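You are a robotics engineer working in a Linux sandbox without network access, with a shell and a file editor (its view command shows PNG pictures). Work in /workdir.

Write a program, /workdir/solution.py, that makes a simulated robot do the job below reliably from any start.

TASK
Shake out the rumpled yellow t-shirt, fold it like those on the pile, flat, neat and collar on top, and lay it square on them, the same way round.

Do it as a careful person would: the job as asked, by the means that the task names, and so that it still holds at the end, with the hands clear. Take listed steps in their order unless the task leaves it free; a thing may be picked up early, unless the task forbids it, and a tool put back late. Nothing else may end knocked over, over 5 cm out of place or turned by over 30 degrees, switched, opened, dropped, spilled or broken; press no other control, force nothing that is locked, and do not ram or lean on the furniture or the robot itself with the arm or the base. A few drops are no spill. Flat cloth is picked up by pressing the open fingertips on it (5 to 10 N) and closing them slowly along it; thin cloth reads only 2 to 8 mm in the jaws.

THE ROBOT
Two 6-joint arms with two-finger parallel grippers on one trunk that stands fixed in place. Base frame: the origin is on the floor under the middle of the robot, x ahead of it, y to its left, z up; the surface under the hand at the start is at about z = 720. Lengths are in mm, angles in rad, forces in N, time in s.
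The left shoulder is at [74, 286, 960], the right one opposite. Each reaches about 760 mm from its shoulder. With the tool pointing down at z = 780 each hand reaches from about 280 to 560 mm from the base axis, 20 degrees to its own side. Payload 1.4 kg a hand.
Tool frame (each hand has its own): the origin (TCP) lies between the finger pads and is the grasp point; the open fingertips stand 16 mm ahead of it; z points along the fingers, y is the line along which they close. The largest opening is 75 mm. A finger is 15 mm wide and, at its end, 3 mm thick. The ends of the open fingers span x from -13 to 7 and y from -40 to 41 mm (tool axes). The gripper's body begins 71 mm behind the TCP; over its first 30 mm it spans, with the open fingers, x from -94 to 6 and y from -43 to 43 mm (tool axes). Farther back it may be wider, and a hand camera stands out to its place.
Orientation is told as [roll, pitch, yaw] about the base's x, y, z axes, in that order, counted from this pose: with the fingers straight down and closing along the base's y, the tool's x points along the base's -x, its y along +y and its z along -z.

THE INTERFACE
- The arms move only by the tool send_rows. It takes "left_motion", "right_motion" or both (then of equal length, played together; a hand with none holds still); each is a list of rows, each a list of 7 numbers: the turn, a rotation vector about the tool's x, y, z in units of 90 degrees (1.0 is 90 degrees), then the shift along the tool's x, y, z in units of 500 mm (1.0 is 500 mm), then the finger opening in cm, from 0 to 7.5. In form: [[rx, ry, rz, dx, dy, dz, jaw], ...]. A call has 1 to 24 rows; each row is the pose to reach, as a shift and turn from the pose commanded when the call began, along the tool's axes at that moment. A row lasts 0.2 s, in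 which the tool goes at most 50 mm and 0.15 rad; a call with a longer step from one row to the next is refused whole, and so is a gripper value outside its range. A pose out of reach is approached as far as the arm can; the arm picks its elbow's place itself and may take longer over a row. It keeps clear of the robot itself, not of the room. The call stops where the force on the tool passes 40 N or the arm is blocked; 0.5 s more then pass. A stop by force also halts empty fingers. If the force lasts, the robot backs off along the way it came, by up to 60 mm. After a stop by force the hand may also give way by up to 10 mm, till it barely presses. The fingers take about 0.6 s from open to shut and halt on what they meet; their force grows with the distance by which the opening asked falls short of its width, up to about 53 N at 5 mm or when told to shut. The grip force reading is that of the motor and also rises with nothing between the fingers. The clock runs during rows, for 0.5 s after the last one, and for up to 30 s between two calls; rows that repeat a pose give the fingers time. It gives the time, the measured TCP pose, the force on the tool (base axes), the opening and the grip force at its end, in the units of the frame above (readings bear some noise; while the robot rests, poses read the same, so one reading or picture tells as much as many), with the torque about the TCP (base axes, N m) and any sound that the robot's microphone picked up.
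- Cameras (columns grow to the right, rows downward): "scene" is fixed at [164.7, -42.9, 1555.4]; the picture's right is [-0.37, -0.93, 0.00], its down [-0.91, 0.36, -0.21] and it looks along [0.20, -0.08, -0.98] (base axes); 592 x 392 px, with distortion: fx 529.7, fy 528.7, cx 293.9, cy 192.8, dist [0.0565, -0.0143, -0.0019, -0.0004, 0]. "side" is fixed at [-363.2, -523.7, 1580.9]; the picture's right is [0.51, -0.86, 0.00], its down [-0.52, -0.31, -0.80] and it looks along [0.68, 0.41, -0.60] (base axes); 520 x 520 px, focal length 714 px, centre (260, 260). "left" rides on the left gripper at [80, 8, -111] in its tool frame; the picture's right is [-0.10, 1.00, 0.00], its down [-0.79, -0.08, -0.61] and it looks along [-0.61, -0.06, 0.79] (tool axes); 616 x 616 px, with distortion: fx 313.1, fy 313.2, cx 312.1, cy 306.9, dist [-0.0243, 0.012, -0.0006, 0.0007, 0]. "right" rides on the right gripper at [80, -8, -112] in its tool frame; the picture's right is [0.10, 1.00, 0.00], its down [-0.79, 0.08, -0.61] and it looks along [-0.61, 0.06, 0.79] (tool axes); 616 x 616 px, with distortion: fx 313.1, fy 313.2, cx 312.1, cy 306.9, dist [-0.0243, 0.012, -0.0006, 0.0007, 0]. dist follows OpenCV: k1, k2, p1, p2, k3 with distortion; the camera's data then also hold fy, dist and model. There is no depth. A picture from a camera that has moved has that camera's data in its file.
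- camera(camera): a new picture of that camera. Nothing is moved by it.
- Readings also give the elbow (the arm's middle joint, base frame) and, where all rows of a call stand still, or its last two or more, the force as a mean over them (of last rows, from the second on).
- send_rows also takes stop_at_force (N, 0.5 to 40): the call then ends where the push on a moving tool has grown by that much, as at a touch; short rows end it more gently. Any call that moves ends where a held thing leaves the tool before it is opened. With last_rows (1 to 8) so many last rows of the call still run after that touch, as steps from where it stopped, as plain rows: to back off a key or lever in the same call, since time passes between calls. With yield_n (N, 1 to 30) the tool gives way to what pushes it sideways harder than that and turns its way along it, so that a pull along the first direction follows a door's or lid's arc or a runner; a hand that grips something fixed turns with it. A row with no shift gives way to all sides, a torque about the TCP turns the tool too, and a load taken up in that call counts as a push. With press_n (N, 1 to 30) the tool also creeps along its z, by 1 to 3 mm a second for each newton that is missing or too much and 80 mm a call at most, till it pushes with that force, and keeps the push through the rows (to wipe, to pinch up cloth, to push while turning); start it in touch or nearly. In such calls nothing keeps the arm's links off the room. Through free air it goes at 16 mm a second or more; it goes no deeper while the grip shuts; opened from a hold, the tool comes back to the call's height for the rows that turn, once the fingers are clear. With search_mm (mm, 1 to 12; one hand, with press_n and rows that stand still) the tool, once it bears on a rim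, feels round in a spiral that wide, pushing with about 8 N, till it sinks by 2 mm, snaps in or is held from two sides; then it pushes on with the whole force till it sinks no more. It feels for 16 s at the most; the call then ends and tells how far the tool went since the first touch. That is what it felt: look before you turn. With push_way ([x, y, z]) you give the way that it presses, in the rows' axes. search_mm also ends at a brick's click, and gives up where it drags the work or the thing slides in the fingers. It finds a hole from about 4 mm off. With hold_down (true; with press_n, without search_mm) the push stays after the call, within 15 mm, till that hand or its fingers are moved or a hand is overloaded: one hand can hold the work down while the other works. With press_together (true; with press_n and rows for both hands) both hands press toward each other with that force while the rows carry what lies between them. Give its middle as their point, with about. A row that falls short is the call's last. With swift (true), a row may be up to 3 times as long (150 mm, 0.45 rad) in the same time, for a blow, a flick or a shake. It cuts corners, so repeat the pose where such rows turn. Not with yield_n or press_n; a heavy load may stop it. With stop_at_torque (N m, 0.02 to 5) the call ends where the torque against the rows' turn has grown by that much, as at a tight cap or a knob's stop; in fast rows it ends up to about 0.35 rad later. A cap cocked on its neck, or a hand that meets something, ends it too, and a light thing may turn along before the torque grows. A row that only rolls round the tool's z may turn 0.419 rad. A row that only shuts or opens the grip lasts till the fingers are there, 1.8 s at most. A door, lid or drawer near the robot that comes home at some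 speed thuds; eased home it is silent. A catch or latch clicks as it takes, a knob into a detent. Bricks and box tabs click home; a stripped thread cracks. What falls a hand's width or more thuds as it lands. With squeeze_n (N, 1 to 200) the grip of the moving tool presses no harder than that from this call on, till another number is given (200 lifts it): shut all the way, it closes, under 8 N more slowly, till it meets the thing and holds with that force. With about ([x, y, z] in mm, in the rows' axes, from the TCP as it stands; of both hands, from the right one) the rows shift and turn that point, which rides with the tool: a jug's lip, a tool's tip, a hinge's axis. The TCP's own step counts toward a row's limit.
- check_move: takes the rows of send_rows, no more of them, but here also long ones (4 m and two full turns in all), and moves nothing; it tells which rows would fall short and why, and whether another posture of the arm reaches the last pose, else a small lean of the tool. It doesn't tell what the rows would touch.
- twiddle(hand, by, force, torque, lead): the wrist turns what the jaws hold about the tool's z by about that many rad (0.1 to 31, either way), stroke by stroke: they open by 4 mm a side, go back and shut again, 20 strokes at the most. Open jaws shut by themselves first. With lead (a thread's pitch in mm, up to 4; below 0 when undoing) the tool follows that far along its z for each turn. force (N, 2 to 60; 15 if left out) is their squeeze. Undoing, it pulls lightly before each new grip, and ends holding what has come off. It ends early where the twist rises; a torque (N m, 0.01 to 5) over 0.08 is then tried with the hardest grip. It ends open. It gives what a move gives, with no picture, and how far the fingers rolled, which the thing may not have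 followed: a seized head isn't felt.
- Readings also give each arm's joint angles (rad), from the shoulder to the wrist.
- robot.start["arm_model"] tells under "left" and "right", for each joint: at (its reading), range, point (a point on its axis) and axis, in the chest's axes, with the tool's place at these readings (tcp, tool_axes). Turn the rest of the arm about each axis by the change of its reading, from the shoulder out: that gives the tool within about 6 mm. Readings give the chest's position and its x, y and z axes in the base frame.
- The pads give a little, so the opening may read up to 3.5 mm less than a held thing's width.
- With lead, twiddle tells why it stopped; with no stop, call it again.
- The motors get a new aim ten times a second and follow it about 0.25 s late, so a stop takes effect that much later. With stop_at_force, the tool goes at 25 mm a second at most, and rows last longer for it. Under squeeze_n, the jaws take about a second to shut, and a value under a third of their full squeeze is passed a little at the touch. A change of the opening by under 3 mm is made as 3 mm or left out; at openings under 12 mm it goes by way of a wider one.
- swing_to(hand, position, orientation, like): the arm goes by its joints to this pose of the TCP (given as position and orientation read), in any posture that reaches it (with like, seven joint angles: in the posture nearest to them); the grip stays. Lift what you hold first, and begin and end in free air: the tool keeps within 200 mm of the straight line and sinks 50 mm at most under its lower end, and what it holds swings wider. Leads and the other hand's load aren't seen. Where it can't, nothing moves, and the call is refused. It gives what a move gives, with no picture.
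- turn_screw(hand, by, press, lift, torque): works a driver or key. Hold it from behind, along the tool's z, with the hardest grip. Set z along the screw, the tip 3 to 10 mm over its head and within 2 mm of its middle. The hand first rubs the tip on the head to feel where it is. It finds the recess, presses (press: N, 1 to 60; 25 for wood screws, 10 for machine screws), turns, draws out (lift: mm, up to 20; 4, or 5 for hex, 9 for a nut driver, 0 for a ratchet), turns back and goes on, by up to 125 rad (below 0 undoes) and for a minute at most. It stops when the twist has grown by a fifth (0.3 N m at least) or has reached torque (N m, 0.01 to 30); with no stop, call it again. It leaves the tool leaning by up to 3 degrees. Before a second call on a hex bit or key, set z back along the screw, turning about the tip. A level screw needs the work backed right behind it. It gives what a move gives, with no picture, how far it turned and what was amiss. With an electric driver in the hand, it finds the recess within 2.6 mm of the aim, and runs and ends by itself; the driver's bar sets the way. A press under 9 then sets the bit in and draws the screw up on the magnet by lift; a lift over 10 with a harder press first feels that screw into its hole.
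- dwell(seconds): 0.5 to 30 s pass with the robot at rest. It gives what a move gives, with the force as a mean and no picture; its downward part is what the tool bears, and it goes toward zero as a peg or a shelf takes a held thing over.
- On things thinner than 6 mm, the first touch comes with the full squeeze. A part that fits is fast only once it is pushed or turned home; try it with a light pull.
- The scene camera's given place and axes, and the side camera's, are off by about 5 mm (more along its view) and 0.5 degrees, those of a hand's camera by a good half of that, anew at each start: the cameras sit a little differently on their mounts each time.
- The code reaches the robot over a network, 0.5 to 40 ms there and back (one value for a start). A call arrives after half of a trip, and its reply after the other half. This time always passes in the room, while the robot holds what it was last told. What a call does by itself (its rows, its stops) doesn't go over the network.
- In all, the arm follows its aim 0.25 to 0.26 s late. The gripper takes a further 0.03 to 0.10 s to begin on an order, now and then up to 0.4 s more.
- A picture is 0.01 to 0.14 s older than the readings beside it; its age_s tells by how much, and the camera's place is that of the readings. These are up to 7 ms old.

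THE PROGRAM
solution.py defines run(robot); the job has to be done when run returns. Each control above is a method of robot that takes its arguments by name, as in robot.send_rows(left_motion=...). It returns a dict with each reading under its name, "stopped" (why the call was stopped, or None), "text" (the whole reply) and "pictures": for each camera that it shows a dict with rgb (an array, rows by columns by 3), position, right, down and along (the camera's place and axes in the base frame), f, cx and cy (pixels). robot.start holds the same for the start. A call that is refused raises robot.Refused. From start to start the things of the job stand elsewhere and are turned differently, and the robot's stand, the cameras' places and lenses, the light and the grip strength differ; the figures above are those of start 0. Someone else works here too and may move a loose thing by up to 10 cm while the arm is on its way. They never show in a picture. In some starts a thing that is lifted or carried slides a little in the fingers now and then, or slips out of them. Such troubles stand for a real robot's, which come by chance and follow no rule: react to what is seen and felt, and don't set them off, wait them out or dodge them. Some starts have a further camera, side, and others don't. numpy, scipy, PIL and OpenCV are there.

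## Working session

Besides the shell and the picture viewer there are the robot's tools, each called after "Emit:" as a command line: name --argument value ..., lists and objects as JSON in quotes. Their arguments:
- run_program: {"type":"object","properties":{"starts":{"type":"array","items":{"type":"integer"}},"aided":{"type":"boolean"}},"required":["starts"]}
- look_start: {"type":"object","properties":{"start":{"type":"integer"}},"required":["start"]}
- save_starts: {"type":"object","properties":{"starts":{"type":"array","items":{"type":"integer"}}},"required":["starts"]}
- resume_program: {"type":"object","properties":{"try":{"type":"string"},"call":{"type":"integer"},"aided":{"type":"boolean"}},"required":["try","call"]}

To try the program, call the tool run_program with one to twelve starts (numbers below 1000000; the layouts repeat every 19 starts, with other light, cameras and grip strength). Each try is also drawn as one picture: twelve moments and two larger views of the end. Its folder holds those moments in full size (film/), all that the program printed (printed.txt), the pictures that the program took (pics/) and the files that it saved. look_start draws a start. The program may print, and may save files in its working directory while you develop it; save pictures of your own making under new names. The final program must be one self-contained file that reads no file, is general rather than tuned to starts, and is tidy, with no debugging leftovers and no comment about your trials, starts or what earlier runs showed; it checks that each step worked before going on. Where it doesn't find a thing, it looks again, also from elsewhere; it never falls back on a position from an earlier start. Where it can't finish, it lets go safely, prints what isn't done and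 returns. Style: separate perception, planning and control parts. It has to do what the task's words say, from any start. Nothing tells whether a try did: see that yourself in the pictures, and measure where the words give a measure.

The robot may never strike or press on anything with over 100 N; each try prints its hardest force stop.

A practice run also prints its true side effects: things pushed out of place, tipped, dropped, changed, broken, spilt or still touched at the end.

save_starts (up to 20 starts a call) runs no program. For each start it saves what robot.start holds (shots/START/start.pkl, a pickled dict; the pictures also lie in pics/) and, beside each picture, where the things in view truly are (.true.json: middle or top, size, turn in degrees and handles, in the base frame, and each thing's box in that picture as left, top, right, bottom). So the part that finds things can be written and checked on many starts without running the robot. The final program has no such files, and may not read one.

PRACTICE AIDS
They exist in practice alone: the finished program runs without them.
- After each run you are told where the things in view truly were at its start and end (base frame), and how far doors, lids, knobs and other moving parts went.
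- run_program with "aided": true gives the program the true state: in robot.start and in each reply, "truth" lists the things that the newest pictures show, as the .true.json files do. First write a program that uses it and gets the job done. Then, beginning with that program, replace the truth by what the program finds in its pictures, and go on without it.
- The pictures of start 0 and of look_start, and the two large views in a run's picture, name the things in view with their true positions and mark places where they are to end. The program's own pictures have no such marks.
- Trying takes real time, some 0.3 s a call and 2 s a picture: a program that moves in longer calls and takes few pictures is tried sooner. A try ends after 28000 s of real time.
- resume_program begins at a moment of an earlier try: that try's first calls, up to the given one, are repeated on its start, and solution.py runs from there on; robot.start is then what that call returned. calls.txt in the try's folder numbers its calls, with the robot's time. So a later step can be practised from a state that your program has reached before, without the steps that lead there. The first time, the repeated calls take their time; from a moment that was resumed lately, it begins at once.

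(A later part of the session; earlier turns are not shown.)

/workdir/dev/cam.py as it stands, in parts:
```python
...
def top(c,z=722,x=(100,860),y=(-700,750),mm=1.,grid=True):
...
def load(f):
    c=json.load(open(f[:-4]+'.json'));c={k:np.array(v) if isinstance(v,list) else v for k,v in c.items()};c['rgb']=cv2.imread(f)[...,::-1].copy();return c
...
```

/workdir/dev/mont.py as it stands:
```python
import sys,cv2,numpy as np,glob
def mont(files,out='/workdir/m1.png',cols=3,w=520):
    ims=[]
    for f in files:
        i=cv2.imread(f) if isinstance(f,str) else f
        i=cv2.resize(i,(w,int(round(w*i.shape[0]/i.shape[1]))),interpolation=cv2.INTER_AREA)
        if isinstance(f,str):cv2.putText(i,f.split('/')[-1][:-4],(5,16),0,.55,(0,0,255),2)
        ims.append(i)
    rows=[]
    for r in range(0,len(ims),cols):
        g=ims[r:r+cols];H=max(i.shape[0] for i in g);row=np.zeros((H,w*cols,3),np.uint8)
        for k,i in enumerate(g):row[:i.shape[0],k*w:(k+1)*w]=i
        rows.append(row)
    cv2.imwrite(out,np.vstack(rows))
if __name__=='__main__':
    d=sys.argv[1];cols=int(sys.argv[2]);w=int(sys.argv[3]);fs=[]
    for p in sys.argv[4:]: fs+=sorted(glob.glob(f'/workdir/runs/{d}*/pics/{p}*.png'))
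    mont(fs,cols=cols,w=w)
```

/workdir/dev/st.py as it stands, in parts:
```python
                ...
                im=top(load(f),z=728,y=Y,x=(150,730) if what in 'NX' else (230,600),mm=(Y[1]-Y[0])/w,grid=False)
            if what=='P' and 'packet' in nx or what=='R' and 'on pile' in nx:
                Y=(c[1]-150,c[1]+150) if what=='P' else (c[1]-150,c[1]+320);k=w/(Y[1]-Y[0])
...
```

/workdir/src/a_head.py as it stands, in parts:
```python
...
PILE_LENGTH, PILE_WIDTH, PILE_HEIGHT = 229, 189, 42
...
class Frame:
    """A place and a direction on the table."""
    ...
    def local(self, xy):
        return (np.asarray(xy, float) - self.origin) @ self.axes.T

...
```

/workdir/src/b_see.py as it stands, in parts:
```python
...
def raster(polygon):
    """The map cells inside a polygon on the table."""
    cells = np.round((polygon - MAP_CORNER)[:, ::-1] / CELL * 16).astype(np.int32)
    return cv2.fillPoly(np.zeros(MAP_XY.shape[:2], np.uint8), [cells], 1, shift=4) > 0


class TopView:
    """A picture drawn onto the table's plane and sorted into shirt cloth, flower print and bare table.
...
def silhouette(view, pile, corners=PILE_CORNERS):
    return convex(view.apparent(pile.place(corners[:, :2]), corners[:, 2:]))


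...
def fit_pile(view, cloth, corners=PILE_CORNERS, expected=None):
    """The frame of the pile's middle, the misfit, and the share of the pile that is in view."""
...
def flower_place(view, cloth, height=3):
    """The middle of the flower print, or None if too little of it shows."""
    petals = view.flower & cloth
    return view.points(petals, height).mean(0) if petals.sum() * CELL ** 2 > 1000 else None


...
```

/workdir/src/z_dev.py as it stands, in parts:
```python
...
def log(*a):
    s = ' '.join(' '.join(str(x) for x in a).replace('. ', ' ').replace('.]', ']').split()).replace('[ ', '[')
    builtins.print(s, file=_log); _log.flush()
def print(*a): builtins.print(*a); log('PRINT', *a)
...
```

Emit:
run_program --starts '[173,174,175,176,177,178,179,180,181,182,183,184]' --aided true

```text
start 173: the program ran to its end; ended at 60 s after 38 calls; force stops 1, the hardest at 40 N; side effects: tee pile was pushed out of place; picture: runs/022_start173/film.png
truly, at the start (base frame, mm): yellow t-shirt middle [428.0, -19.0, 722.0], its own corners (two of the hem, then the upper outer ends) [[202.0, 154.0, 722.0], [192.0, -179.0, 722.0], [535.0, -275.0, 722.0], [550.0, 229.0, 723.0]], the middle of its top edge [631.0, -25.0, 722.0], 100% lying open; folded yellow t-shirt middle [371.0, -438.0, 751.0], turned -89.0 degrees; folded yellow t-shirt middle [369.0, -435.0, 730.0], turned -91.0 degrees; checked tea towel middle [364.0, 410.0, 733.0], its own corners [[203.0, 304.0, 721.0], [487.0, 263.0, 721.0], [517.0, 516.0, 721.0], [240.0, 529.0, 721.0]], 48% lying open
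truly, at the end (base frame, mm): yellow t-shirt middle [394.0, 55.0, 727.0], its own corners (two of the hem, then the upper outer ends) [[465.0, 226.0, 722.0], [448.0, -62.0, 721.0], [420.0, -112.0, 721.0], [428.0, 241.0, 721.0]], the middle of its top edge [522.0, 51.0, 722.0], 56% lying open; checked tea towel middle [364.0, 410.0, 733.0], its own corners [[203.0, 304.0, 721.0], [487.0, 263.0, 721.0], [517.0, 516.0, 721.0], [240.0, 529.0, 721.0]], 48% lying open; folded yellow t-shirt middle [394.0, -279.0, 751.0], turned -94.0 degrees; folded yellow t-shirt middle [389.0, -283.0, 730.0], turned -94.0 degrees
Not done: the arms were stopped: stopped in row 6 (right hand): the force on the tool passed its limit at 40 N (the readings are from after the stop); the commanded pose is now the measured one

start 174: the program ran to its end; ended at 133 s after 79 calls; force stops 1, the hardest at 40 N; side effects: none; picture: runs/022_start174/film.png
truly, at the start (base frame, mm): yellow t-shirt middle [434.0, 25.0, 722.0], its own corners (two of the hem, then the upper outer ends) [[200.0, 187.0, 722.0], [206.0, -146.0, 722.0], [554.0, -225.0, 723.0], [544.0, 279.0, 723.0]], the middle of its top edge [637.0, 29.0, 722.0], 100% lying open; folded yellow t-shirt middle [371.0, -388.0, 751.0], turned -89.0 degrees; checked tea towel middle [364.0, 460.0, 733.0], its own corners [[203.0, 354.0, 721.0], [487.0, 313.0, 721.0], [517.0, 566.0, 721.0], [240.0, 579.0, 721.0]], 48% lying open; folded yellow t-shirt middle [369.0, -385.0, 730.0], turned -91.0 degrees
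truly, at the end (base frame, mm): yellow t-shirt middle [341.0, -377.0, 779.0], its own corners (two of the hem, then the upper outer ends) [[432.0, -390.0, 763.0], [361.0, -424.0, 769.0], [334.0, -370.0, 782.0], [411.0, -414.0, 762.0]], the middle of its top edge [451.0, -389.0, 763.0], 27% lying open; folded yellow t-shirt middle [335.0, -362.0, 751.0], turned -103.0 degrees; checked tea towel middle [364.0, 460.0, 733.0], its own corners [[203.0, 354.0, 721.0], [487.0, 313.0, 721.0], [517.0, 566.0, 721.0], [240.0, 579.0, 721.0]], 48% lying open; folded yellow t-shirt middle [331.0, -365.0, 730.0], turned -104.0 degrees
Not done: the arms were stopped: stopped in row 8 (right hand): the force on the tool passed its limit at 40 N (the readings are from after the stop); the commanded pose is now the measured one

start 175: the program ran to its end; ended at 161 s after 103 calls; force stops 0; side effects: none; picture: runs/022_start175/film.png
truly, at the start (base frame, mm): yellow t-shirt middle [456.0, -31.0, 722.0], its own corners (two of the hem, then the upper outer ends) [[216.0, 123.0, 722.0], [234.0, -209.0, 722.0], [584.0, -277.0, 723.0], [557.0, 227.0, 723.0]], the middle of its top edge [659.0, -20.0, 722.0], 100% lying open; folded yellow t-shirt middle [421.0, -438.0, 751.0], turned -89.0 degrees; folded yellow t-shirt middle [419.0, -435.0, 730.0], turned -91.0 degrees; checked tea towel middle [414.0, 410.0, 733.0], its own corners [[253.0, 304.0, 721.0], [537.0, 263.0, 721.0], [567.0, 516.0, 721.0], [290.0, 529.0, 721.0]], 48% lying open
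truly, at the end (base frame, mm): yellow t-shirt middle [439.0, -414.0, 775.0], its own corners (two of the hem, then the upper outer ends) [[521.0, -398.0, 764.0], [511.0, -429.0, 776.0], [467.0, -368.0, 763.0], [498.0, -388.0, 763.0]], the middle of its top edge [551.0, -394.0, 768.0], 28% lying open; checked tea towel middle [414.0, 410.0, 733.0], its own corners [[253.0, 304.0, 721.0], [537.0, 263.0, 721.0], [567.0, 516.0, 721.0], [290.0, 529.0, 721.0]], 48% lying open; folded yellow t-shirt middle [456.0, -422.0, 751.0], turned -82.0 degrees; folded yellow t-shirt middle [452.0, -415.0, 730.0], turned -85.0 degrees
on pile [ -8. -10.]

start 176: the program ran to its end; ended at 131 s after 83 calls; force stops 0; side effects: none; picture: runs/022_start176/film.png
truly, at the start (base frame, mm): yellow t-shirt middle [435.0, -31.0, 722.0], its own corners (two of the hem, then the upper outer ends) [[215.0, 151.0, 722.0], [193.0, -182.0, 722.0], [533.0, -290.0, 723.0], [566.0, 214.0, 723.0]], the middle of its top edge [638.0, -44.0, 722.0], 100% lying open; folded yellow t-shirt middle [371.0, -438.0, 751.0], turned -89.0 degrees; folded yellow t-shirt middle [369.0, -435.0, 730.0], turned -91.0 degrees; checked tea towel middle [364.0, 410.0, 733.0], its own corners [[203.0, 304.0, 721.0], [487.0, 263.0, 721.0], [517.0, 516.0, 721.0], [240.0, 529.0, 721.0]], 48% lying open
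truly, at the end (base frame, mm): yellow t-shirt middle [406.0, -428.0, 776.0], its own corners (two of the hem, then the upper outer ends) [[499.0, -344.0, 754.0], [472.0, -428.0, 769.0], [448.0, -372.0, 779.0], [475.0, -430.0, 762.0]], the middle of its top edge [506.0, -446.0, 764.0], 26% lying open; folded yellow t-shirt middle [398.0, -424.0, 751.0], turned -86.0 degrees; checked tea towel middle [364.0, 410.0, 733.0], its own corners [[203.0, 304.0, 721.0], [487.0, 263.0, 721.0], [517.0, 516.0, 721.0], [240.0, 529.0, 721.0]], 48% lying open; folded yellow t-shirt middle [398.0, -424.0, 730.0], turned -86.0 degrees

start 177: the program ran to its end; ended at 50 s after 32 calls; force stops 1, the hardest at 46 N; side effects: none; picture: runs/022_start177/film.png
truly, at the start (base frame, mm): yellow t-shirt middle [396.0, 24.0, 722.0], its own corners (two of the hem, then the upper outer ends) [[161.0, 185.0, 722.0], [169.0, -148.0, 722.0], [517.0, -225.0, 723.0], [505.0, 279.0, 723.0]], the middle of its top edge [599.0, 29.0, 722.0], 100% lying open; folded yellow t-shirt middle [371.0, -388.0, 751.0], turned -89.0 degrees; folded yellow t-shirt middle [369.0, -385.0, 730.0], turned -91.0 degrees
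truly, at the end (base frame, mm): yellow t-shirt middle [397.0, 59.0, 729.0], its own corners (two of the hem, then the upper outer ends) [[429.0, 169.0, 721.0], [443.0, -88.0, 724.0], [422.0, -121.0, 721.0], [420.0, 228.0, 721.0]], the middle of its top edge [532.0, 51.0, 722.0], 57% lying open; folded yellow t-shirt middle [371.0, -388.0, 751.0], turned -89.0 degrees; checked tea towel middle [364.0, 460.0, 733.0], its own corners [[203.0, 354.0, 721.0], [487.0, 313.0, 721.0], [517.0, 566.0, 721.0], [240.0, 579.0, 721.0]], 48% lying open; folded yellow t-shirt middle [369.0, -385.0, 730.0], turned -91.0 degrees
Not done: the arms were stopped: stopped in row 3 (right hand): the force on the tool passed its limit at 46 N (the readings are from after the stop); the commanded pose is now the measured one

start 178: the program ran to its end; ended at 126 s after 83 calls; force stops 0; side effects: tee pile was pushed out of place; picture: runs/022_start178/film.png
truly, at the start (base frame, mm): yellow t-shirt middle [403.0, -28.0, 722.0], its own corners (two of the hem, then the upper outer ends) [[169.0, 135.0, 722.0], [174.0, -198.0, 722.0], [522.0, -279.0, 723.0], [514.0, 226.0, 723.0]], the middle of its top edge [606.0, -25.0, 722.0], 100% lying open; folded yellow t-shirt middle [371.0, -438.0, 751.0], turned -89.0 degrees; folded yellow t-shirt middle [369.0, -435.0, 730.0], turned -91.0 degrees; checked tea towel middle [364.0, 410.0, 733.0], its own corners [[203.0, 304.0, 721.0], [487.0, 263.0, 721.0], [517.0, 516.0, 721.0], [240.0, 529.0, 721.0]], 48% lying open
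truly, at the end (base frame, mm): yellow t-shirt middle [416.0, -414.0, 775.0], its own corners (two of the hem, then the upper outer ends) [[525.0, -355.0, 767.0], [484.0, -427.0, 767.0], [405.0, -385.0, 777.0], [501.0, -418.0, 762.0]], the middle of its top edge [519.0, -422.0, 764.0], 27% lying open; checked tea towel middle [364.0, 410.0, 733.0], its own corners [[203.0, 304.0, 721.0], [486.0, 263.0, 721.0], [517.0, 516.0, 721.0], [240.0, 529.0, 721.0]], 48% lying open; folded yellow t-shirt middle [425.0, -408.0, 751.0], turned -87.0 degrees; folded yellow t-shirt middle [423.0, -409.0, 730.0], turned -87.0 degrees
Not done: the pile is not back in its place

start 179: the program ran to its end; ended at 173 s after 111 calls; force stops 0; side effects: none; picture: runs/022_start179/film.png
truly, at the start (base frame, mm): yellow t-shirt middle [466.0, -85.0, 722.0], its own corners (two of the hem, then the upper outer ends) [[238.0, 86.0, 722.0], [231.0, -246.0, 722.0], [575.0, -340.0, 723.0], [587.0, 164.0, 723.0]], the middle of its top edge [669.0, -90.0, 722.0], 100% lying open; folded yellow t-shirt middle [421.0, -488.0, 751.0], turned -89.0 degrees; folded yellow t-shirt middle [419.0, -485.0, 730.0], turned -91.0 degrees; checked tea towel middle [414.0, 360.0, 733.0], its own corners [[253.0, 254.0, 721.0], [537.0, 213.0, 721.0], [567.0, 466.0, 721.0], [290.0, 479.0, 721.0]], 48% lying open
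truly, at the end (base frame, mm): yellow t-shirt middle [433.0, -488.0, 777.0], its own corners (two of the hem, then the upper outer ends) [[534.0, -479.0, 763.0], [505.0, -500.0, 763.0], [463.0, -453.0, 774.0], [506.0, -447.0, 762.0]], the middle of its top edge [539.0, -476.0, 774.0], 24% lying open; checked tea towel middle [414.0, 360.0, 733.0], its own corners [[253.0, 254.0, 721.0], [537.0, 213.0, 721.0], [567.0, 466.0, 721.0], [290.0, 479.0, 721.0]], 48% lying open; folded yellow t-shirt middle [436.0, -481.0, 751.0], turned -87.0 degrees; folded yellow t-shirt middle [440.0, -480.0, 730.0], turned -87.0 degrees
on pile [  1. -10.]

start 180: the program ran to its end; ended at 121 s after 83 calls; force stops 0; side effects: none; picture: runs/022_start180/film.png
truly, at the start (base frame, mm): yellow t-shirt middle [437.0, -45.0, 722.0], its own corners (two of the hem, then the upper outer ends) [[205.0, 121.0, 722.0], [206.0, -212.0, 722.0], [553.0, -297.0, 723.0], [551.0, 208.0, 723.0]], the middle of its top edge [640.0, -45.0, 722.0], 100% lying open; folded yellow t-shirt middle [371.0, -438.0, 751.0], turned -89.0 degrees; folded yellow t-shirt middle [369.0, -435.0, 730.0], turned -91.0 degrees; checked tea towel middle [364.0, 410.0, 733.0], its own corners [[203.0, 304.0, 721.0], [487.0, 263.0, 721.0], [517.0, 516.0, 721.0], [240.0, 529.0, 721.0]], 48% lying open
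truly, at the end (base frame, mm): yellow t-shirt middle [373.0, -421.0, 779.0], its own corners (two of the hem, then the upper outer ends) [[457.0, -432.0, 769.0], [429.0, -432.0, 782.0], [382.0, -381.0, 785.0], [447.0, -425.0, 762.0]], the middle of its top edge [488.0, -431.0, 763.0], 25% lying open; folded yellow t-shirt middle [382.0, -420.0, 751.0], turned -92.0 degrees; checked tea towel middle [364.0, 410.0, 733.0], its own corners [[203.0, 304.0, 721.0], [487.0, 263.0, 721.0], [517.0, 516.0, 721.0], [240.0, 529.0, 721.0]], 48% lying open; folded yellow t-shirt middle [377.0, -422.0, 730.0], turned -92.0 degrees

start 181: the program ran to its end; ended at 61 s after 38 calls; force stops 1, the hardest at 45 N; side effects: none; picture: runs/022_start181/film.png
truly, at the start (base frame, mm): yellow t-shirt middle [401.0, 25.0, 722.0], its own corners (two of the hem, then the upper outer ends) [[159.0, 177.0, 722.0], [181.0, -156.0, 722.0], [532.0, -219.0, 723.0], [499.0, 284.0, 723.0]], the middle of its top edge [604.0, 38.0, 722.0], 100% lying open; folded yellow t-shirt middle [371.0, -388.0, 751.0], turned -89.0 degrees; folded yellow t-shirt middle [369.0, -385.0, 730.0], turned -91.0 degrees; checked tea towel middle [364.0, 460.0, 733.0], its own corners [[203.0, 354.0, 721.0], [487.0, 313.0, 721.0], [517.0, 566.0, 721.0], [240.0, 579.0, 721.0]], 48% lying open
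truly, at the end (base frame, mm): yellow t-shirt middle [398.0, 52.0, 727.0], its own corners (two of the hem, then the upper outer ends) [[516.0, 190.0, 722.0], [445.0, -70.0, 722.0], [391.0, -114.0, 721.0], [421.0, 224.0, 721.0]], the middle of its top edge [513.0, 51.0, 725.0], 52% lying open; folded yellow t-shirt middle [371.0, -388.0, 751.0], turned -89.0 degrees; checked tea towel middle [364.0, 460.0, 733.0], its own corners [[203.0, 354.0, 721.0], [487.0, 313.0, 721.0], [517.0, 566.0, 721.0], [240.0, 579.0, 721.0]], 48% lying open; folded yellow t-shirt middle [369.0, -385.0, 730.0], turned -91.0 degrees
Not done: the arms were stopped: stopped in row 3 (right hand): the force on the tool passed its limit at 45 N (the readings are from after the stop); the commanded pose is now the measured one

start 182: the program ran to its end; ended at 149 s after 99 calls; force stops 0; side effects: none; picture: runs/022_start182/film.png
truly, at the start (base frame, mm): yellow t-shirt middle [554.0, -95.0, 722.0], its own corners (two of the hem, then the upper outer ends) [[325.0, 74.0, 722.0], [321.0, -259.0, 722.0], [666.0, -349.0, 723.0], [672.0, 156.0, 723.0]], the middle of its top edge [757.0, -98.0, 722.0], 100% lying open; folded yellow t-shirt middle [471.0, -488.0, 751.0], turned -89.0 degrees; folded yellow t-shirt middle [469.0, -485.0, 730.0], turned -91.0 degrees
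truly, at the end (base frame, mm): yellow t-shirt middle [449.0, -470.0, 775.0], its own corners (two of the hem, then the upper outer ends) [[539.0, -419.0, 767.0], [484.0, -496.0, 772.0], [456.0, -419.0, 771.0], [538.0, -480.0, 764.0]], the middle of its top edge [571.0, -485.0, 763.0], 28% lying open; folded yellow t-shirt middle [481.0, -472.0, 751.0], turned -87.0 degrees; checked tea towel middle [464.0, 360.0, 733.0], its own corners [[303.0, 254.0, 721.0], [587.0, 213.0, 721.0], [617.0, 467.0, 721.0], [339.0, 479.0, 721.0]], 48% lying open; folded yellow t-shirt middle [481.0, -470.0, 730.0], turned -87.0 degrees

start 183: the program ran to its end; ended at 169 s after 105 calls; force stops 0; side effects: none; picture: runs/022_start183/film.png
truly, at the start (base frame, mm): yellow t-shirt middle [384.0, -42.0, 722.0], its own corners (two of the hem, then the upper outer ends) [[154.0, 126.0, 722.0], [152.0, -207.0, 722.0], [497.0, -295.0, 723.0], [500.0, 209.0, 723.0]], the middle of its top edge [587.0, -43.0, 722.0], 100% lying open; folded yellow t-shirt middle [371.0, -438.0, 751.0], turned -89.0 degrees; folded yellow t-shirt middle [369.0, -435.0, 730.0], turned -91.0 degrees; checked tea towel middle [364.0, 410.0, 733.0], its own corners [[203.0, 304.0, 721.0], [487.0, 263.0, 721.0], [517.0, 516.0, 721.0], [240.0, 529.0, 721.0]], 48% lying open
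truly, at the end (base frame, mm): yellow t-shirt middle [388.0, -439.0, 778.0], its own corners (two of the hem, then the upper outer ends) [[480.0, -359.0, 763.0], [458.0, -474.0, 766.0], [443.0, -395.0, 762.0], [443.0, -364.0, 778.0]], the middle of its top edge [489.0, -449.0, 764.0], 24% lying open; folded yellow t-shirt middle [385.0, -432.0, 751.0], turned -86.0 degrees; checked tea towel middle [364.0, 410.0, 733.0], its own corners [[203.0, 304.0, 721.0], [487.0, 263.0, 721.0], [517.0, 516.0, 721.0], [240.0, 529.0, 721.0]], 48% lying open; folded yellow t-shirt middle [385.0, -433.0, 730.0], turned -87.0 degrees
on pile [-11. -16.]

start 184: the program ran to its end; ended at 132 s after 84 calls; force stops 0; side effects: none; picture: runs/022_start184/film.png
truly, at the start (base frame, mm): yellow t-shirt middle [415.0, 63.0, 722.0], its own corners (two of the hem, then the upper outer ends) [[182.0, 227.0, 722.0], [186.0, -106.0, 722.0], [533.0, -188.0, 723.0], [527.0, 317.0, 723.0]], the middle of its top edge [618.0, 66.0, 722.0], 100% lying open; folded yellow t-shirt middle [371.0, -338.0, 751.0], turned -89.0 degrees; folded yellow t-shirt middle [369.0, -335.0, 730.0], turned -91.0 degrees; checked tea towel middle [364.0, 510.0, 733.0], its own corners [[203.0, 404.0, 721.0], [487.0, 364.0, 721.0], [517.0, 617.0, 721.0], [239.0, 629.0, 721.0]], 48% lying open
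truly, at the end (base frame, mm): yellow t-shirt middle [372.0, -325.0, 778.0], its own corners (two of the hem, then the upper outer ends) [[466.0, -320.0, 766.0], [404.0, -365.0, 772.0], [392.0, -284.0, 783.0], [440.0, -346.0, 763.0]], the middle of its top edge [479.0, -304.0, 768.0], 25% lying open; checked tea towel middle [364.0, 510.0, 733.0], its own corners [[203.0, 404.0, 721.0], [487.0, 364.0, 721.0], [517.0, 617.0, 721.0], [239.0, 629.0, 721.0]], 48% lying open; folded yellow t-shirt middle [383.0, -323.0, 751.0], turned -90.0 degrees; folded yellow t-shirt middle [376.0, -325.0, 730.0], turned -91.0 degrees
```

```bash
cd /workdir/dev; python3 st.py '022_*' 5 300 P; cd ../runs; for s in 173 177 181 174; do echo == $s; grep -v PIC 022_start$s/log.txt | tail -n 9 | cut -c1-210; done
```

```text
== 173
[25] t=45 press |r [349 -568 720] y-89 l[0 -6] d[2 -2 -12] F[-0 -0 3] w74.6 0
[26] t=47 push |r [383 -437 721] y-93 l[-0 -6] d[14 -25 -11] F[0 -5 5] w74.6 0
[28] t=49 rose |r [367 -430 768] y-93 l[-0 -6] d[-2 -3 -2] F[1 0 -1] w74.6 0
= fit_pile F(388,-327,-0.4) m0.052 s0.44
[33] t=54 press |r [368 -445 722] y-93 l[-0 -6] d[2 -1 -10] F[-3 1 2] w74.6 0
! 34 [-0 1 -0] [-0 0 1] stopped in row 6 (right hand): the force on the tool passed its limit at 40 N (the readings are from after the stop); the commanded pose is now the measured one
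FAILED slide_pile the arms were stopped: stopped in row 6 (right hand): the force on the tool passed its limit at 40 N (the readings are from after the stop); the commanded pose is now the measured one
FAILED fetch_pile the arms were stopped: stopped in row 6 (right hand): the force on the tool passed its limit at 40 N (the readings are from after the stop); the commanded pose is now the measured one
PRINT Not done: the arms were stopped: stopped in row 6 (right hand): the force on the tool passed its limit at 40 N (the readings are from after the stop); the commanded pose is now the measured one
== 177
> 20 fetch_pile Lie1 F(95,68,-1.5) e193 m0.006 fl[308 1] real 554
> 20 slide_pile F(413,-185,0.0) real 554
= fit_pile F(355,-380,7.5) m0.025 s0.39
[26] t=42 press |r [316 -504 712] y-85 l[1 -6] d[2 -1 -20] F[-1 -1 -1] w75.0 0
[27] t=44 push |r [318 -501 705] y-90 l[6 20] d[0 0 0] F[-15 -27 1] w75.0 0
! 28 [-0 0 -0] [-1 -0 1] stopped in row 3 (right hand): the force on the tool passed its limit at 46 N (the readings are from after the stop); the commanded pose is now the measured one
FAILED slide_pile the arms were stopped: stopped in row 3 (right hand): the force on the tool passed its limit at 46 N (the readings are from after the stop); the commanded pose is now the measured one
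FAILED fetch_pile the arms were stopped: stopped in row 3 (right hand): the force on the tool passed its limit at 46 N (the readings are from after the stop); the commanded pose is now the measured one
PRINT Not done: the arms were stopped: stopped in row 3 (right hand): the force on the tool passed its limit at 46 N (the readings are from after the stop); the commanded pose is now the measured one
== 181
> 26 fetch_pile Lie1 F(89,76,-4.3) e210 m0.009 fl[305 1] real 774
> 26 slide_pile F(395,-192,0.0) real 774
= fit_pile F(364,-388,6.0) m0.033 s0.41
[32] t=53 press |r [344 -507 709] y-87 l[1 -6] d[1 1 -23] F[1 -0 0] w74.5 0
[33] t=56 push |r [347 -504 708] y-92 l[2 18] d[0 0 0] F[-10 -24 5] w75.0 2
! 34 [0 0 0] [0 1 1] stopped in row 3 (right hand): the force on the tool passed its limit at 45 N (the readings are from after the stop); the commanded pose is now the measured one
FAILED slide_pile the arms were stopped: stopped in row 3 (right hand): the force on the tool passed its limit at 45 N (the readings are from after the stop); the commanded pose is now the measured one
FAILED fetch_pile the arms were stopped: stopped in row 3 (right hand): the force on the tool passed its limit at 45 N (the readings are from after the stop); the commanded pose is now the measured one
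PRINT Not done: the arms were stopped: stopped in row 3 (right hand): the force on the tool passed its limit at 45 N (the readings are from after the stop); the commanded pose is now the measured one
== 174
[66] t=117 press |r [465 -69 723] y92 l[0 6] d[0 4 -9] F[-3 -2 3] w74.8 0
[67] t=119 push |r [438 -173 723] y95 l[-0 6] d[19 24 -9] F[3 5 2] w74.5 0
[69] t=121 rose |r [417 -178 768] y95 l[-0 6] d[-2 4 -2] F[-0 -1 -0] w74.8 0
= fit_pile F(395,-282,1.2) m0.076 s0.35
[74] t=126 press |r [417 -159 722] y94 l[-0 6] d[2 6 -10] F[-0 -0 4] w74.8 0
! 75 [0 -0 -1] [0 -1 0] stopped in row 8 (right hand): the force on the tool passed its limit at 40 N (the readings are from after the stop); the commanded pose is now the measured one
FAILED slide_pile the arms were stopped: stopped in row 8 (right hand): the force on the tool passed its limit at 40 N (the readings are from after the stop); the commanded pose is now the measured one
FAILED return_pile the arms were stopped: stopped in row 8 (right hand): the force on the tool passed its limit at 40 N (the readings are from after the stop); the commanded pose is now the measured one
PRINT Not done: the arms were stopped: stopped in row 8 (right hand): the force on the tool passed its limit at 40 N (the readings are from after the stop); the commanded pose is now the measured one
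```

View /workdir/m1.png

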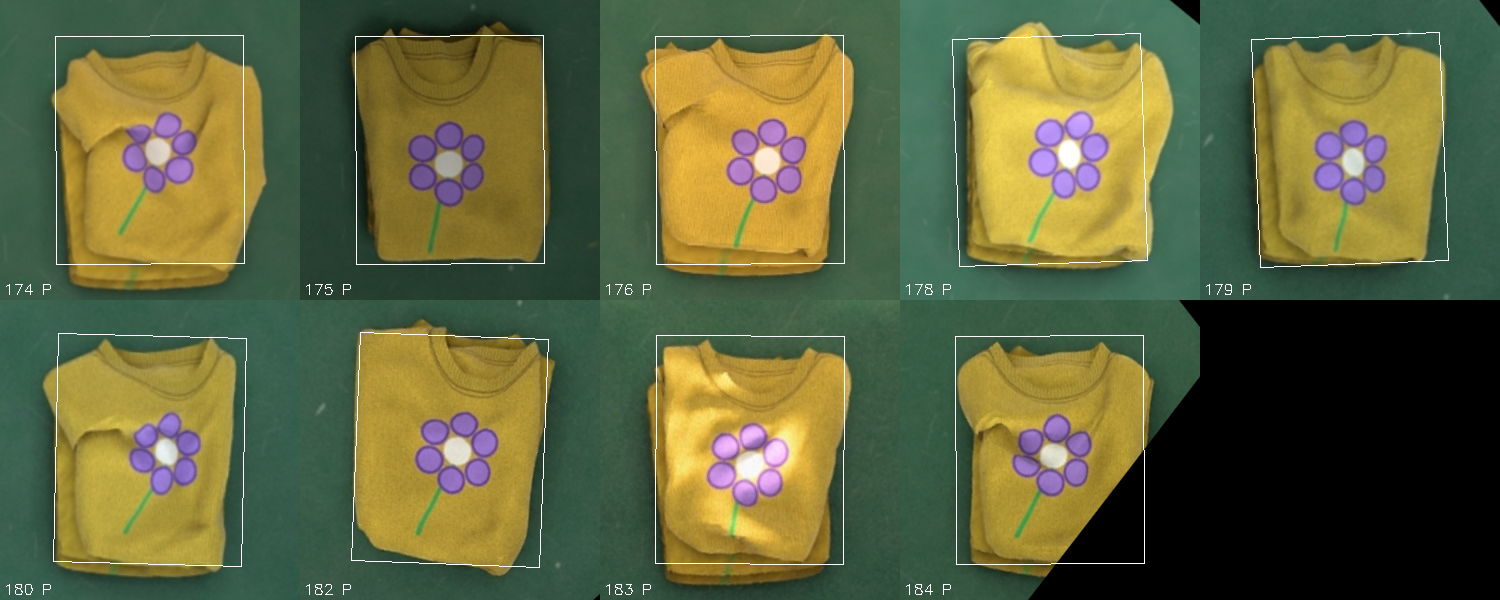

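```bash
cd /workdir/dev; cat cam.py | head -40; sed -i "s/what=='R' and 'on pile' in nx/what=='R' and 'on pile' in nx/" st.py; mkdir -p /tmp/k; python3 st.py '022_start1[78][359]' 3 420 H R P; cd ../runs; grep -hv PIC 022_start179/log.txt | sed -n '/fold_right/,/packet/p' | cut -c1-190;  grep -hv PIC 022_start183/log.txt | sed -n '/fold_right/,/packet/p' | cut -c1-190
```

```text
import numpy as np,cv2
def project(c,P):
    d=np.asarray(P,float)-c['position'];z=d@c['along'];z=np.where(z>1,z,np.nan);x=d@c['right']/z;y=d@c['down']/z
    k=c.get('dist',np.zeros(5));r=x*x+y*y;s=1+k[0]*r+k[1]*r*r+k[4]*r**3
    s=np.where(r<2.2,s,np.nan)
    u=x*s+2*k[2]*x*y+k[3]*(r+2*x*x);v=y*s+k[2]*(r+2*y*y)+2*k[3]*x*y
    return np.stack([u*c['f']+c['cx'],v*c.get('fy',c['f'])+c['cy']],-1)
def top(c,z=722,x=(100,860),y=(-700,750),mm=1.,grid=True):
    X,Y=np.meshgrid(np.arange(x[1],x[0],-mm),np.arange(y[1],y[0],-mm),indexing='ij')
    uv=np.nan_to_num(project(c,np.stack([X,Y,X*0+z],-1)),nan=-10).astype(np.float32)
    im=cv2.remap(np.ascontiguousarray(c['rgb'][...,::-1]),uv[...,0],uv[...,1],cv2.INTER_LINEAR)
    if grid:
        for a in range(int(np.ceil(x[0]/100)*100),x[1],100):
            r=int((x[1]-a)/mm);cv2.putText(im,str(a),(0,r),0,.4,(0,0,255),1)
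            for b in range(int(np.ceil(y[0]/100)*100),y[1],100):
                k=int((y[1]-b)/mm);cv2.drawMarker(im,(k,r),(0,0,255),0,7);cv2.putText(im,str(b),(k-10,12),0,.4,(0,0,255),1)
    return im
import json,glob
def load(f):
    c=json.load(open(f[:-4]+'.json'));c={k:np.array(v) if isinstance(v,list) else v for k,v in c.items()};c['rgb']=cv2.imread(f)[...,::-1].copy();return c
def pics(run,kind='scene'): return sorted(glob.glob(f'/workdir/runs/{run}/pics/*{kind}.png'))
> 48 fold_right Lie1 F(74,64,-0.3) e209 m0.013 fl[310 -3] real 756
[51] t=76 press |l [341 -32 727] y-0 l[-0 -0] d[-0 -2 -1] F[-1 0 5] w51.3 0
[53] t=82 rose |l [340 -31 735] y-0 l[-0 -0] d[-1 -2 -2] F[1 -1 -0] w6.1 33
[57] t=89 press |r [459 -23 726] y-0 l[0 0] d[0 -1 -2] F[-1 -0 4] w52.0 0
[59] t=95 rose |r [456 -24 732] y-0 l[0 0] d[-3 -1 -2] F[-1 -0 -0] w7.1 20
[60] t=99 mv |l [358 -276 799] y2 l[-12 42] d[5 -0 11] F[-3 4 3] w4.8 60 |r [472 -270 794] y2 l[8 -4] d[1 1 6] F[2 0 0] w7.1 20
> 64 fold_left Lie1 F(74,64,-0.3) e209 m0.013 fl[310 -3] real 1217
PRINT on pile [1 -10]
[68] t=113 press |l [368 -141 777] y2 l[-17 -1] d[1 -1 3] F[1 0 7] w51.7 0
[70] t=119 rose |l [369 -142 791] y2 l[-17 -1] d[2 -2 -2] F[1 -1 -0] w4.1 21
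[75] t=127 press |r [487 -139 767] y2 l[6 -0] d[2 -2 -7] F[4 2 6] w52.0 0
[77] t=130 rose |r [484 -142 774] y2 l[6 -0] d[-1 -5 -2] F[-2 0 -0] w5.1 60
[78] t=132 mv |l [372 -256 906] y2 l[-12 42] d[0 1 -4] F[-3 4 -1] w3.7 19 |r [489 -253 903] y2 l[-2 -4] d[-1 -0 -7] F[3 1 -0] w5.1 60
[79] t=134 mv |l [352 -148 788] y2 l[-12 42] d[4 -6 -2] F[1 -2 -0] w3.7 19 |r [464 -141 790] y2 l[8 -4] d[-1 -4 0] F[-5 -2 1] w5.1 60
= packet [-116 -96] [108 97] fl [-12 5] sides [[97.0, -75.0], [97.0, -94.0], [97.0, -96.0]]
> 48 fold_right Lie1 F(83,70,0.0) e213 m0.009 fl[308 -5] real 928
[51] t=79 press |l [353 -23 726] y0 l[-0 -0] d[-0 -1 -2] F[-0 0 5] w51.6 0
[53] t=86 rose |l [352 -22 734] y0 l[-0 -0] d[-1 -0 -2] F[1 -0 0] w6.2 16
[58] t=93 press |r [464 -15 726] y0 l[-3 -0] d[-4 -1 -2] F[-2 -1 7] w51.6 0
[60] t=96 rose |r [464 -12 728] y0 l[-3 -0] d[-4 2 -2] F[2 1 0] w8.6 38
[61] t=100 mv |l [349 -257 794] y-0 l[-12 42] d[2 -1 6] F[-2 3 2] w6.0 14 |r [454 -251 786] y-0 l[8 -4] d[-8 5 -2] F[1 0 -1] w8.6 37
> 65 fold_left Lie1 F(83,70,0.0) e213 m0.009 fl[308 -5] real 1426
PRINT on pile [-11 -16]
[70] t=114 press |l [357 -129 771] y-0 l[-10 0] d[-0 -1 -3] F[-2 3 6] w52.1 0
[72] t=121 rose |l [356 -132 780] y-0 l[-10 0] d[-1 -4 -2] F[1 -2 0] w3.6 15
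[77] t=128 press |r [467 -132 767] y-0 l[8 0] d[-5 -1 -7] F[0 0 6] w51.6 0
[79] t=135 rose |r [466 -131 771] y-0 l[8 0] d[-6 -0 -2] F[3 0 -0] w3.8 17
[80] t=137 mv |l [358 -246 905] y-0 l[-12 42] d[2 -1 -5] F[-3 5 -0] w3.6 15 |r [467 -245 904] y-0 l[2 -4] d[-4 1 -6] F[5 1 1] w3.8 17
[81] t=139 mv |l [348 -124 786] y-0 l[-12 42] d[1 -2 -4] F[2 -0 0] w3.6 15 |r [454 -126 790] y-0 l[8 -4] d[-8 -3 0] F[-1 -0 -0] w3.8 16
= packet [-135 -99] [106 104] fl [-15 7] sides [[92.0, -79.0], [102.0, -91.0], [104.0, -99.0]]
```

View /workdir/m1.png

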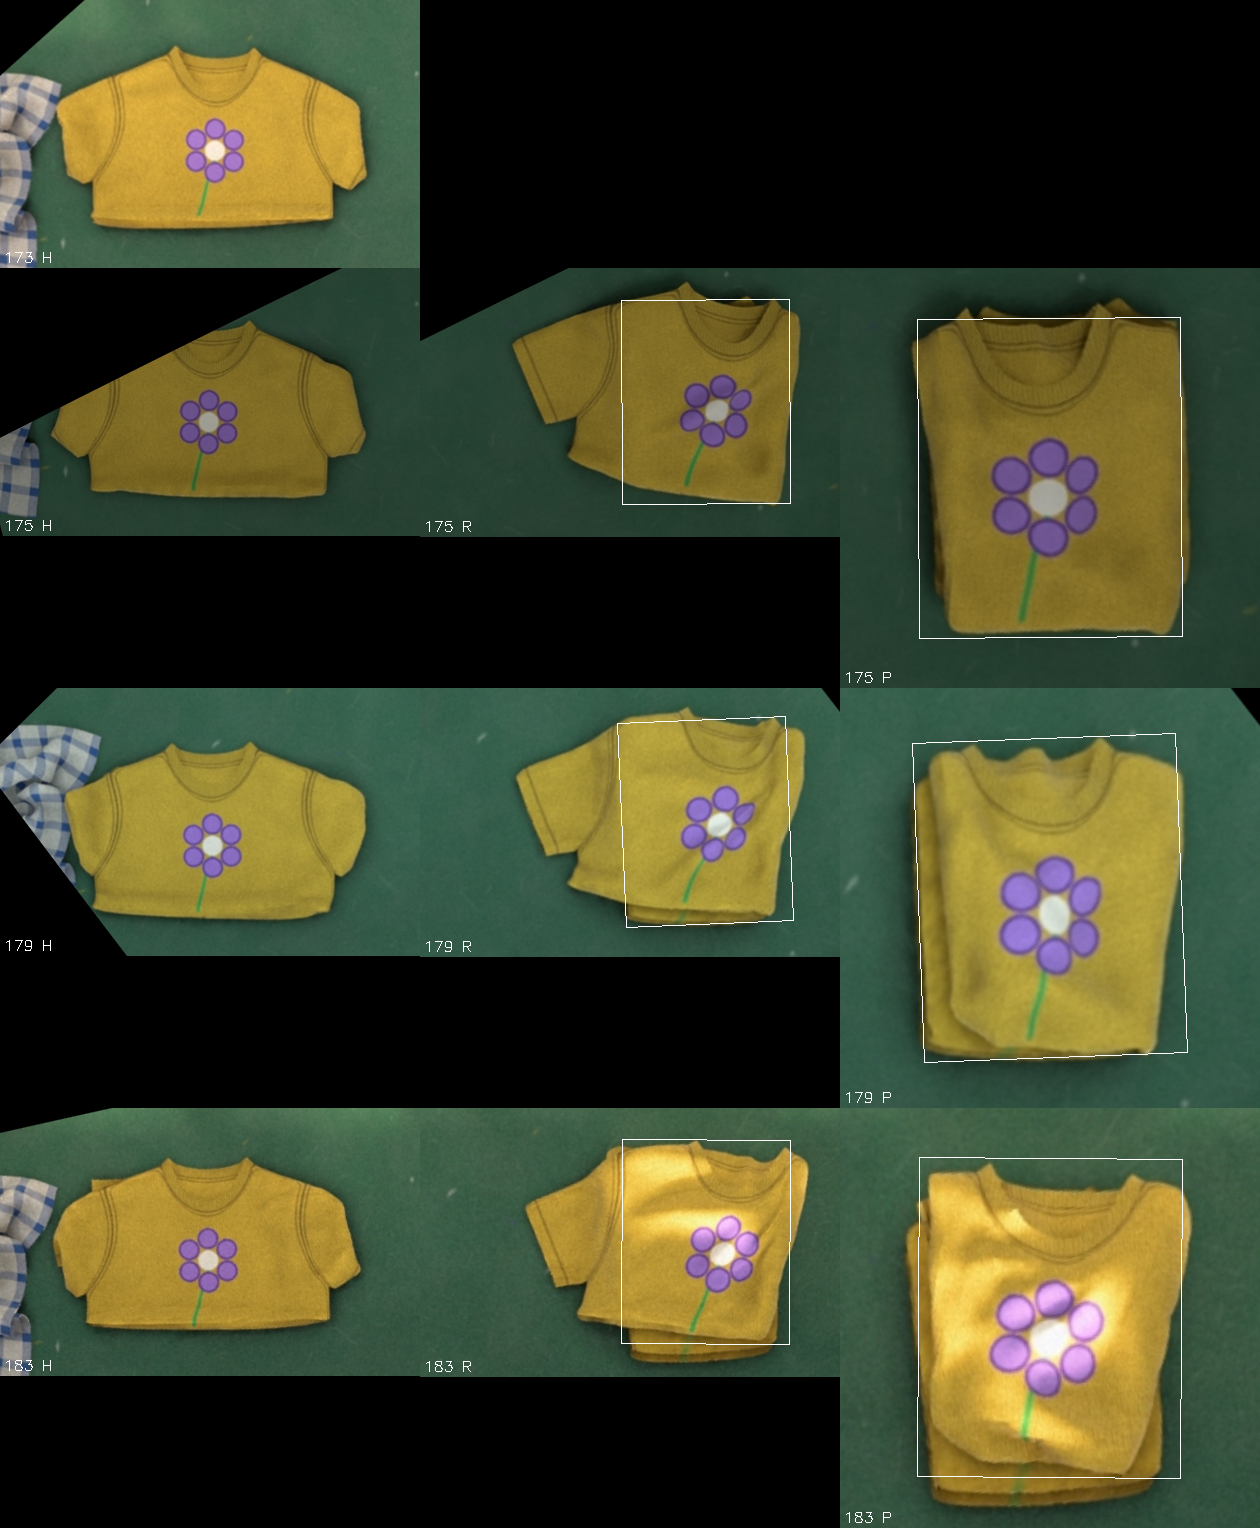

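```bash
cd /workdir/dev; cat > pe.py <<'E'
import glob,re,json,sys
from cam import load
G={};src=''.join(open('/workdir/src/'+f).read() for f in('a_head.py','b_see.py'));exec(src,G);globals().update(G)
def runs(p): return sorted(glob.glob('/workdir/runs/'+p))
def scenes(r):
    L=open(r+'/log.txt').read().split('\n');ii=[i for i,l in enumerate(L) if l.startswith('PIC') and ' scene ' in l]
    fs=sorted(glob.glob(r+'/pics/*scene.png'));return L,list(zip(ii,fs[len(fs)-len(ii):]))
def truth(l):
    t=[json.loads(x) for x in l.split()[4:] if x.startswith('[[')];p=[x for x in t if len(x)==2]
    p=max(p,key=lambda x:x[0][2]) if p else None
    return None if p is None else Frame(p[0][0],p[0][1],p[1]+90)
if __name__=='__main__':
  for r in runs('02[012]*'):
    L,S=scenes(r)
    for i,f in S:
        if 'see_shirt' in L[i] and any('slide_pile' in l for l in L[:i]):
            T=truth(L[i]);c=Frame(*[float(x) for x in re.search(r'F\((.*?)\)',[l for l in L[:i] if 'fit_pile' in l][-1])[1].split(',')])
            v=TopView(load(f));near=raster(silhouette(v,c)); near=ndimage.binary_dilation(near,iterations=14)
            cl=v.cloth
            p,m,s=fit_pile(v,cl,expected=c)
            fl=flower_place(v,near,PILE_HEIGHT)
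            print(r[-3:],'hand',(c.origin-T.origin).round(),round(c.yaw-T.yaw,1),'scene',(p.origin-T.origin).round(),round(p.yaw-T.yaw,1),'s%.2f'%s,'flower',None if fl is None else T.local(fl).round(),'T',T.origin,T.yaw)
E
python3 pe.py
```

```text
156 hand [-8.  2.] 2.3 scene [1. 2.] 0.9 s0.97 flower [-25.   6.] T [ 425. -203.] -2
160 hand [-7. -8.] -1.0 scene [-4. -9.] -0.9 s0.98 flower [-30.  -0.] T [ 425. -170.] -6
162 hand [-16.   0.] 2.7 scene [-10.   3.] -3.8 s0.97 flower [-33.  10.] T [ 404. -225.] -11
163 hand [-21.  11.] 7.8 scene [ 3. -0.] 1.3 s0.98 flower [-23.   6.] T [ 486. -181.] -11
164 hand [10.  9.] -2.0 scene [-3. 23.] 9.7 s0.73 flower [-18.   7.] T [ 373. -179.] 3
169 hand [-3.  5.] 0.4 scene [-11.  11.] 0.8 s0.98 flower [-35.  14.] T [ 384. -202.] 0
165 hand [-6.  9.] 5.1 scene [-2. 10.] 0.7 s0.98 flower [-25.  15.] T [ 401. -189.] -6
166 hand [9. 0.] 2.3 scene [-5.  6.] 1.7 s0.98 flower [-29.   9.] T [ 389. -190.] -2
167 hand [21. -5.] -0.7 scene [-9. 13.] 3.6 s0.97 flower [-30.  16.] T [ 378. -179.] 1
168 hand [ 4. -1.] 1.4 scene [-19. 325.] 7.8 s0.95 flower [-32.  18.] T [ 431. -183.] 1
171 hand [3. 4.] -0.8 scene [5. 1.] 0.2 s0.99 flower [-19.   5.] T [ 400. -185.] -1
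172 hand [-12.  10.] 5.3 scene [-8. -4.] -0.2 s0.99 flower [-31.  -1.] T [ 405. -194.] -5
174 hand [ 9. -4.] -1.6 scene [-9. -7.] 1.3 s0.99 flower [-33.  -3.] T [ 395. -184.] 2
175 hand [-8.  5.] 2.4 scene [4. 3.] 1.9 s0.96 flower [-22.   6.] T [ 416. -191.] -2
176 hand [6. 1.] 0.4 scene [2. 6.] 1.1 s0.99 flower [-22.  11.] T [ 396. -185.] 0
178 hand [-5.  8.] 4.8 scene [ 5. -5.] -0.2 s0.99 flower [-18.   0.] T [ 410. -190.] -3
179 hand [-7. -3.] 2.3 scene [-3. -2.] 0.6 s0.97 flower [-29.   3.] T [ 417. -198.] 0
180 hand [-6.  4.] 0.7 scene [-9. 11.] -0.5 s0.98 flower [-32.  14.] T [ 406. -194.] -2
182 hand [-25.  14.] 7.8 scene [-3. 11.] 0.0 s0.98 flower [-28.  13.] T [ 456. -206.] -10
183 hand [11.  2.] -4.3 scene [0. 9.] -0.5 s0.98 flower [-23.  13.] T [ 395. -186.] 4
184 hand [-8.  7.] 6.3 scene [-6.  2.] 1.9 s0.85 flower [-31.   2.] T [ 402. -200.] -6
```

```bash
cd /workdir/src_old; grep -n "def \|^class" e_job.py b_see.py; sed -n '/def shake_out/,/def [a-z_]*fold/p' e_job.py | head -120; ls /workdir/runs | grep -E "start(18|37|56|75|94|132|151)$"
```

```text
e_job.py:16:def next_stretch(pile, goal, way):
e_job.py:28:class Job:
e_job.py:29:    def __init__(self, robot):
e_job.py:37:    def find_pile(self):
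e_job.py:51:    def see_shirt(self):
e_job.py:57:    def approach(self, cloth, hand, *where, **how):
e_job.py:64:    def take(self, shirt, cloth, spots, opening=50):
e_job.py:76:    def fold_line(self, shirt, side, at_hem, at_neck):
e_job.py:84:    def draw_to(self, lie, cloth, goal):
e_job.py:97:    def carry_fold_line(self, grips, stages, step):
e_job.py:102:    def release_fold_line(self, shirt, side):
e_job.py:109:    def shake_and_fold_left(self, lie, cloth):
e_job.py:121:    def fold_right(self, lie, cloth):
e_job.py:134:    def pushing_pose(self, pile, way, offset, gap, height):
e_job.py:139:    def sight_pile(self, way):
e_job.py:151:    def slide_pile(self, goal):
e_job.py:167:    def fetch_pile(self, lie):
e_job.py:181:    def return_pile(self):
e_job.py:189:    def fold_onto_pile(self, lie, cloth):
e_job.py:202:        def carry(stages, step):
e_job.py:219:    def advance(self):
e_job.py:239:    def do(self):
e_job.py:251:def run(robot):
b_see.py:9:def project(picture, points):
b_see.py:22:def opened(mask, size):
b_see.py:26:def raster(polygon):
b_see.py:32:class TopView:
b_see.py:38:    def __init__(self, picture, clear_rows=0):
b_see.py:56:    def apparent(self, xy, height):
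b_see.py:60:    def points(self, mask, height=0):
b_see.py:64:    def large_patches(self):
b_see.py:67:    def patch_near(self, xy):
b_see.py:73:    def fit(self, cloth, shape, guess, steps, penalty=lambda p: 0):
b_see.py:82:    def misfit(self, cloth, polygon):
b_see.py:89:def convex(points):
b_see.py:93:def silhouette(view, pile, corners=PILE_CORNERS):
b_see.py:97:def cloth_beside(view, pile):
b_see.py:108:def fit_pile(view, cloth, corners=PILE_CORNERS, expected=None):
b_see.py:110:    def shape(p):
b_see.py:120:def flower_place(view, cloth, height=3):
b_see.py:126:def folded_outline(left=(300, 300), right=(300, 300)):
b_see.py:134:class Lie:
b_see.py:137:    def __init__(self, view, cloth, flower, folds):
b_see.py:138:        def frame(p):
b_see.py:141:        def shape(p):
b_see.py:144:        def off_flower(p):
b_see.py:153:    def fold_at(self, u):
b_see.py:157:def read_lie(view, cloth):
b_see.py:167:class Packet:
b_see.py:170:    def __init__(self, view, cloth, pile):
b_see.py:179:def table_edge(view):
b_see.py:185:def has_moved(cloth, now):
```

Emit:
save_starts --starts '[170,189]'

```text
shots/170: start.pkl, pics/000_scene.true.json, pics/000_right.true.json, pics/000_left.true.json, pics/000_side.true.json
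shots/189: start.pkl, pics/000_scene.true.json, pics/000_right.true.json, pics/000_left.true.json, pics/000_side.true.json
```

```bash
cd /workdir/dev; python3 - <<'E'
from cam import *
import json
ims=[]
for s in (170,189):
    for k in ('scene','side'):
        c=load(f'/workdir/shots/{s}/pics/000_{k}.png'); ims.append(top(c,z=735,x=(130,560),y=(-60,400),mm=1.2))
cv2.imwrite('/workdir/m1.png',np.hstack(ims))
for s in (170,189):
    t=json.load(open(f'/workdir/shots/{s}/pics/000_scene.true.json')); t=t if isinstance(t,list) else t.get('things',t)
    print([{k:v for k,v in x.items() if k!='box'} for x in t if x['name']=='yellow t-shirt'])
E
```

```text
[{'name': 'yellow t-shirt', 'centre': [302.0, 144.0, 747.0], 'corners': [[395.0, 73.0, 728.0], [376.0, 241.0, 727.0], [255.0, 231.0, 757.0], [180.0, 83.0, 723.0]], 'top_z': 797.0, 'own_corners': [[294.0, 137.0, 721.0], [351.0, 153.0, 721.0], [390.0, 163.0, 722.0], [213.0, 121.0, 721.0]], 'lies_open': 0.24, 'neck': [403.0, 108.0, 723.0]}]
[{'name': 'yellow t-shirt', 'centre': [302.0, 144.0, 747.0], 'corners': [[395.0, 73.0, 728.0], [376.0, 241.0, 727.0], [255.0, 231.0, 757.0], [180.0, 83.0, 723.0]], 'top_z': 797.0, 'own_corners': [[294.0, 137.0, 721.0], [351.0, 153.0, 721.0], [390.0, 163.0, 722.0], [213.0, 121.0, 721.0]], 'lies_open': 0.24, 'neck': [403.0, 108.0, 723.0]}]
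```

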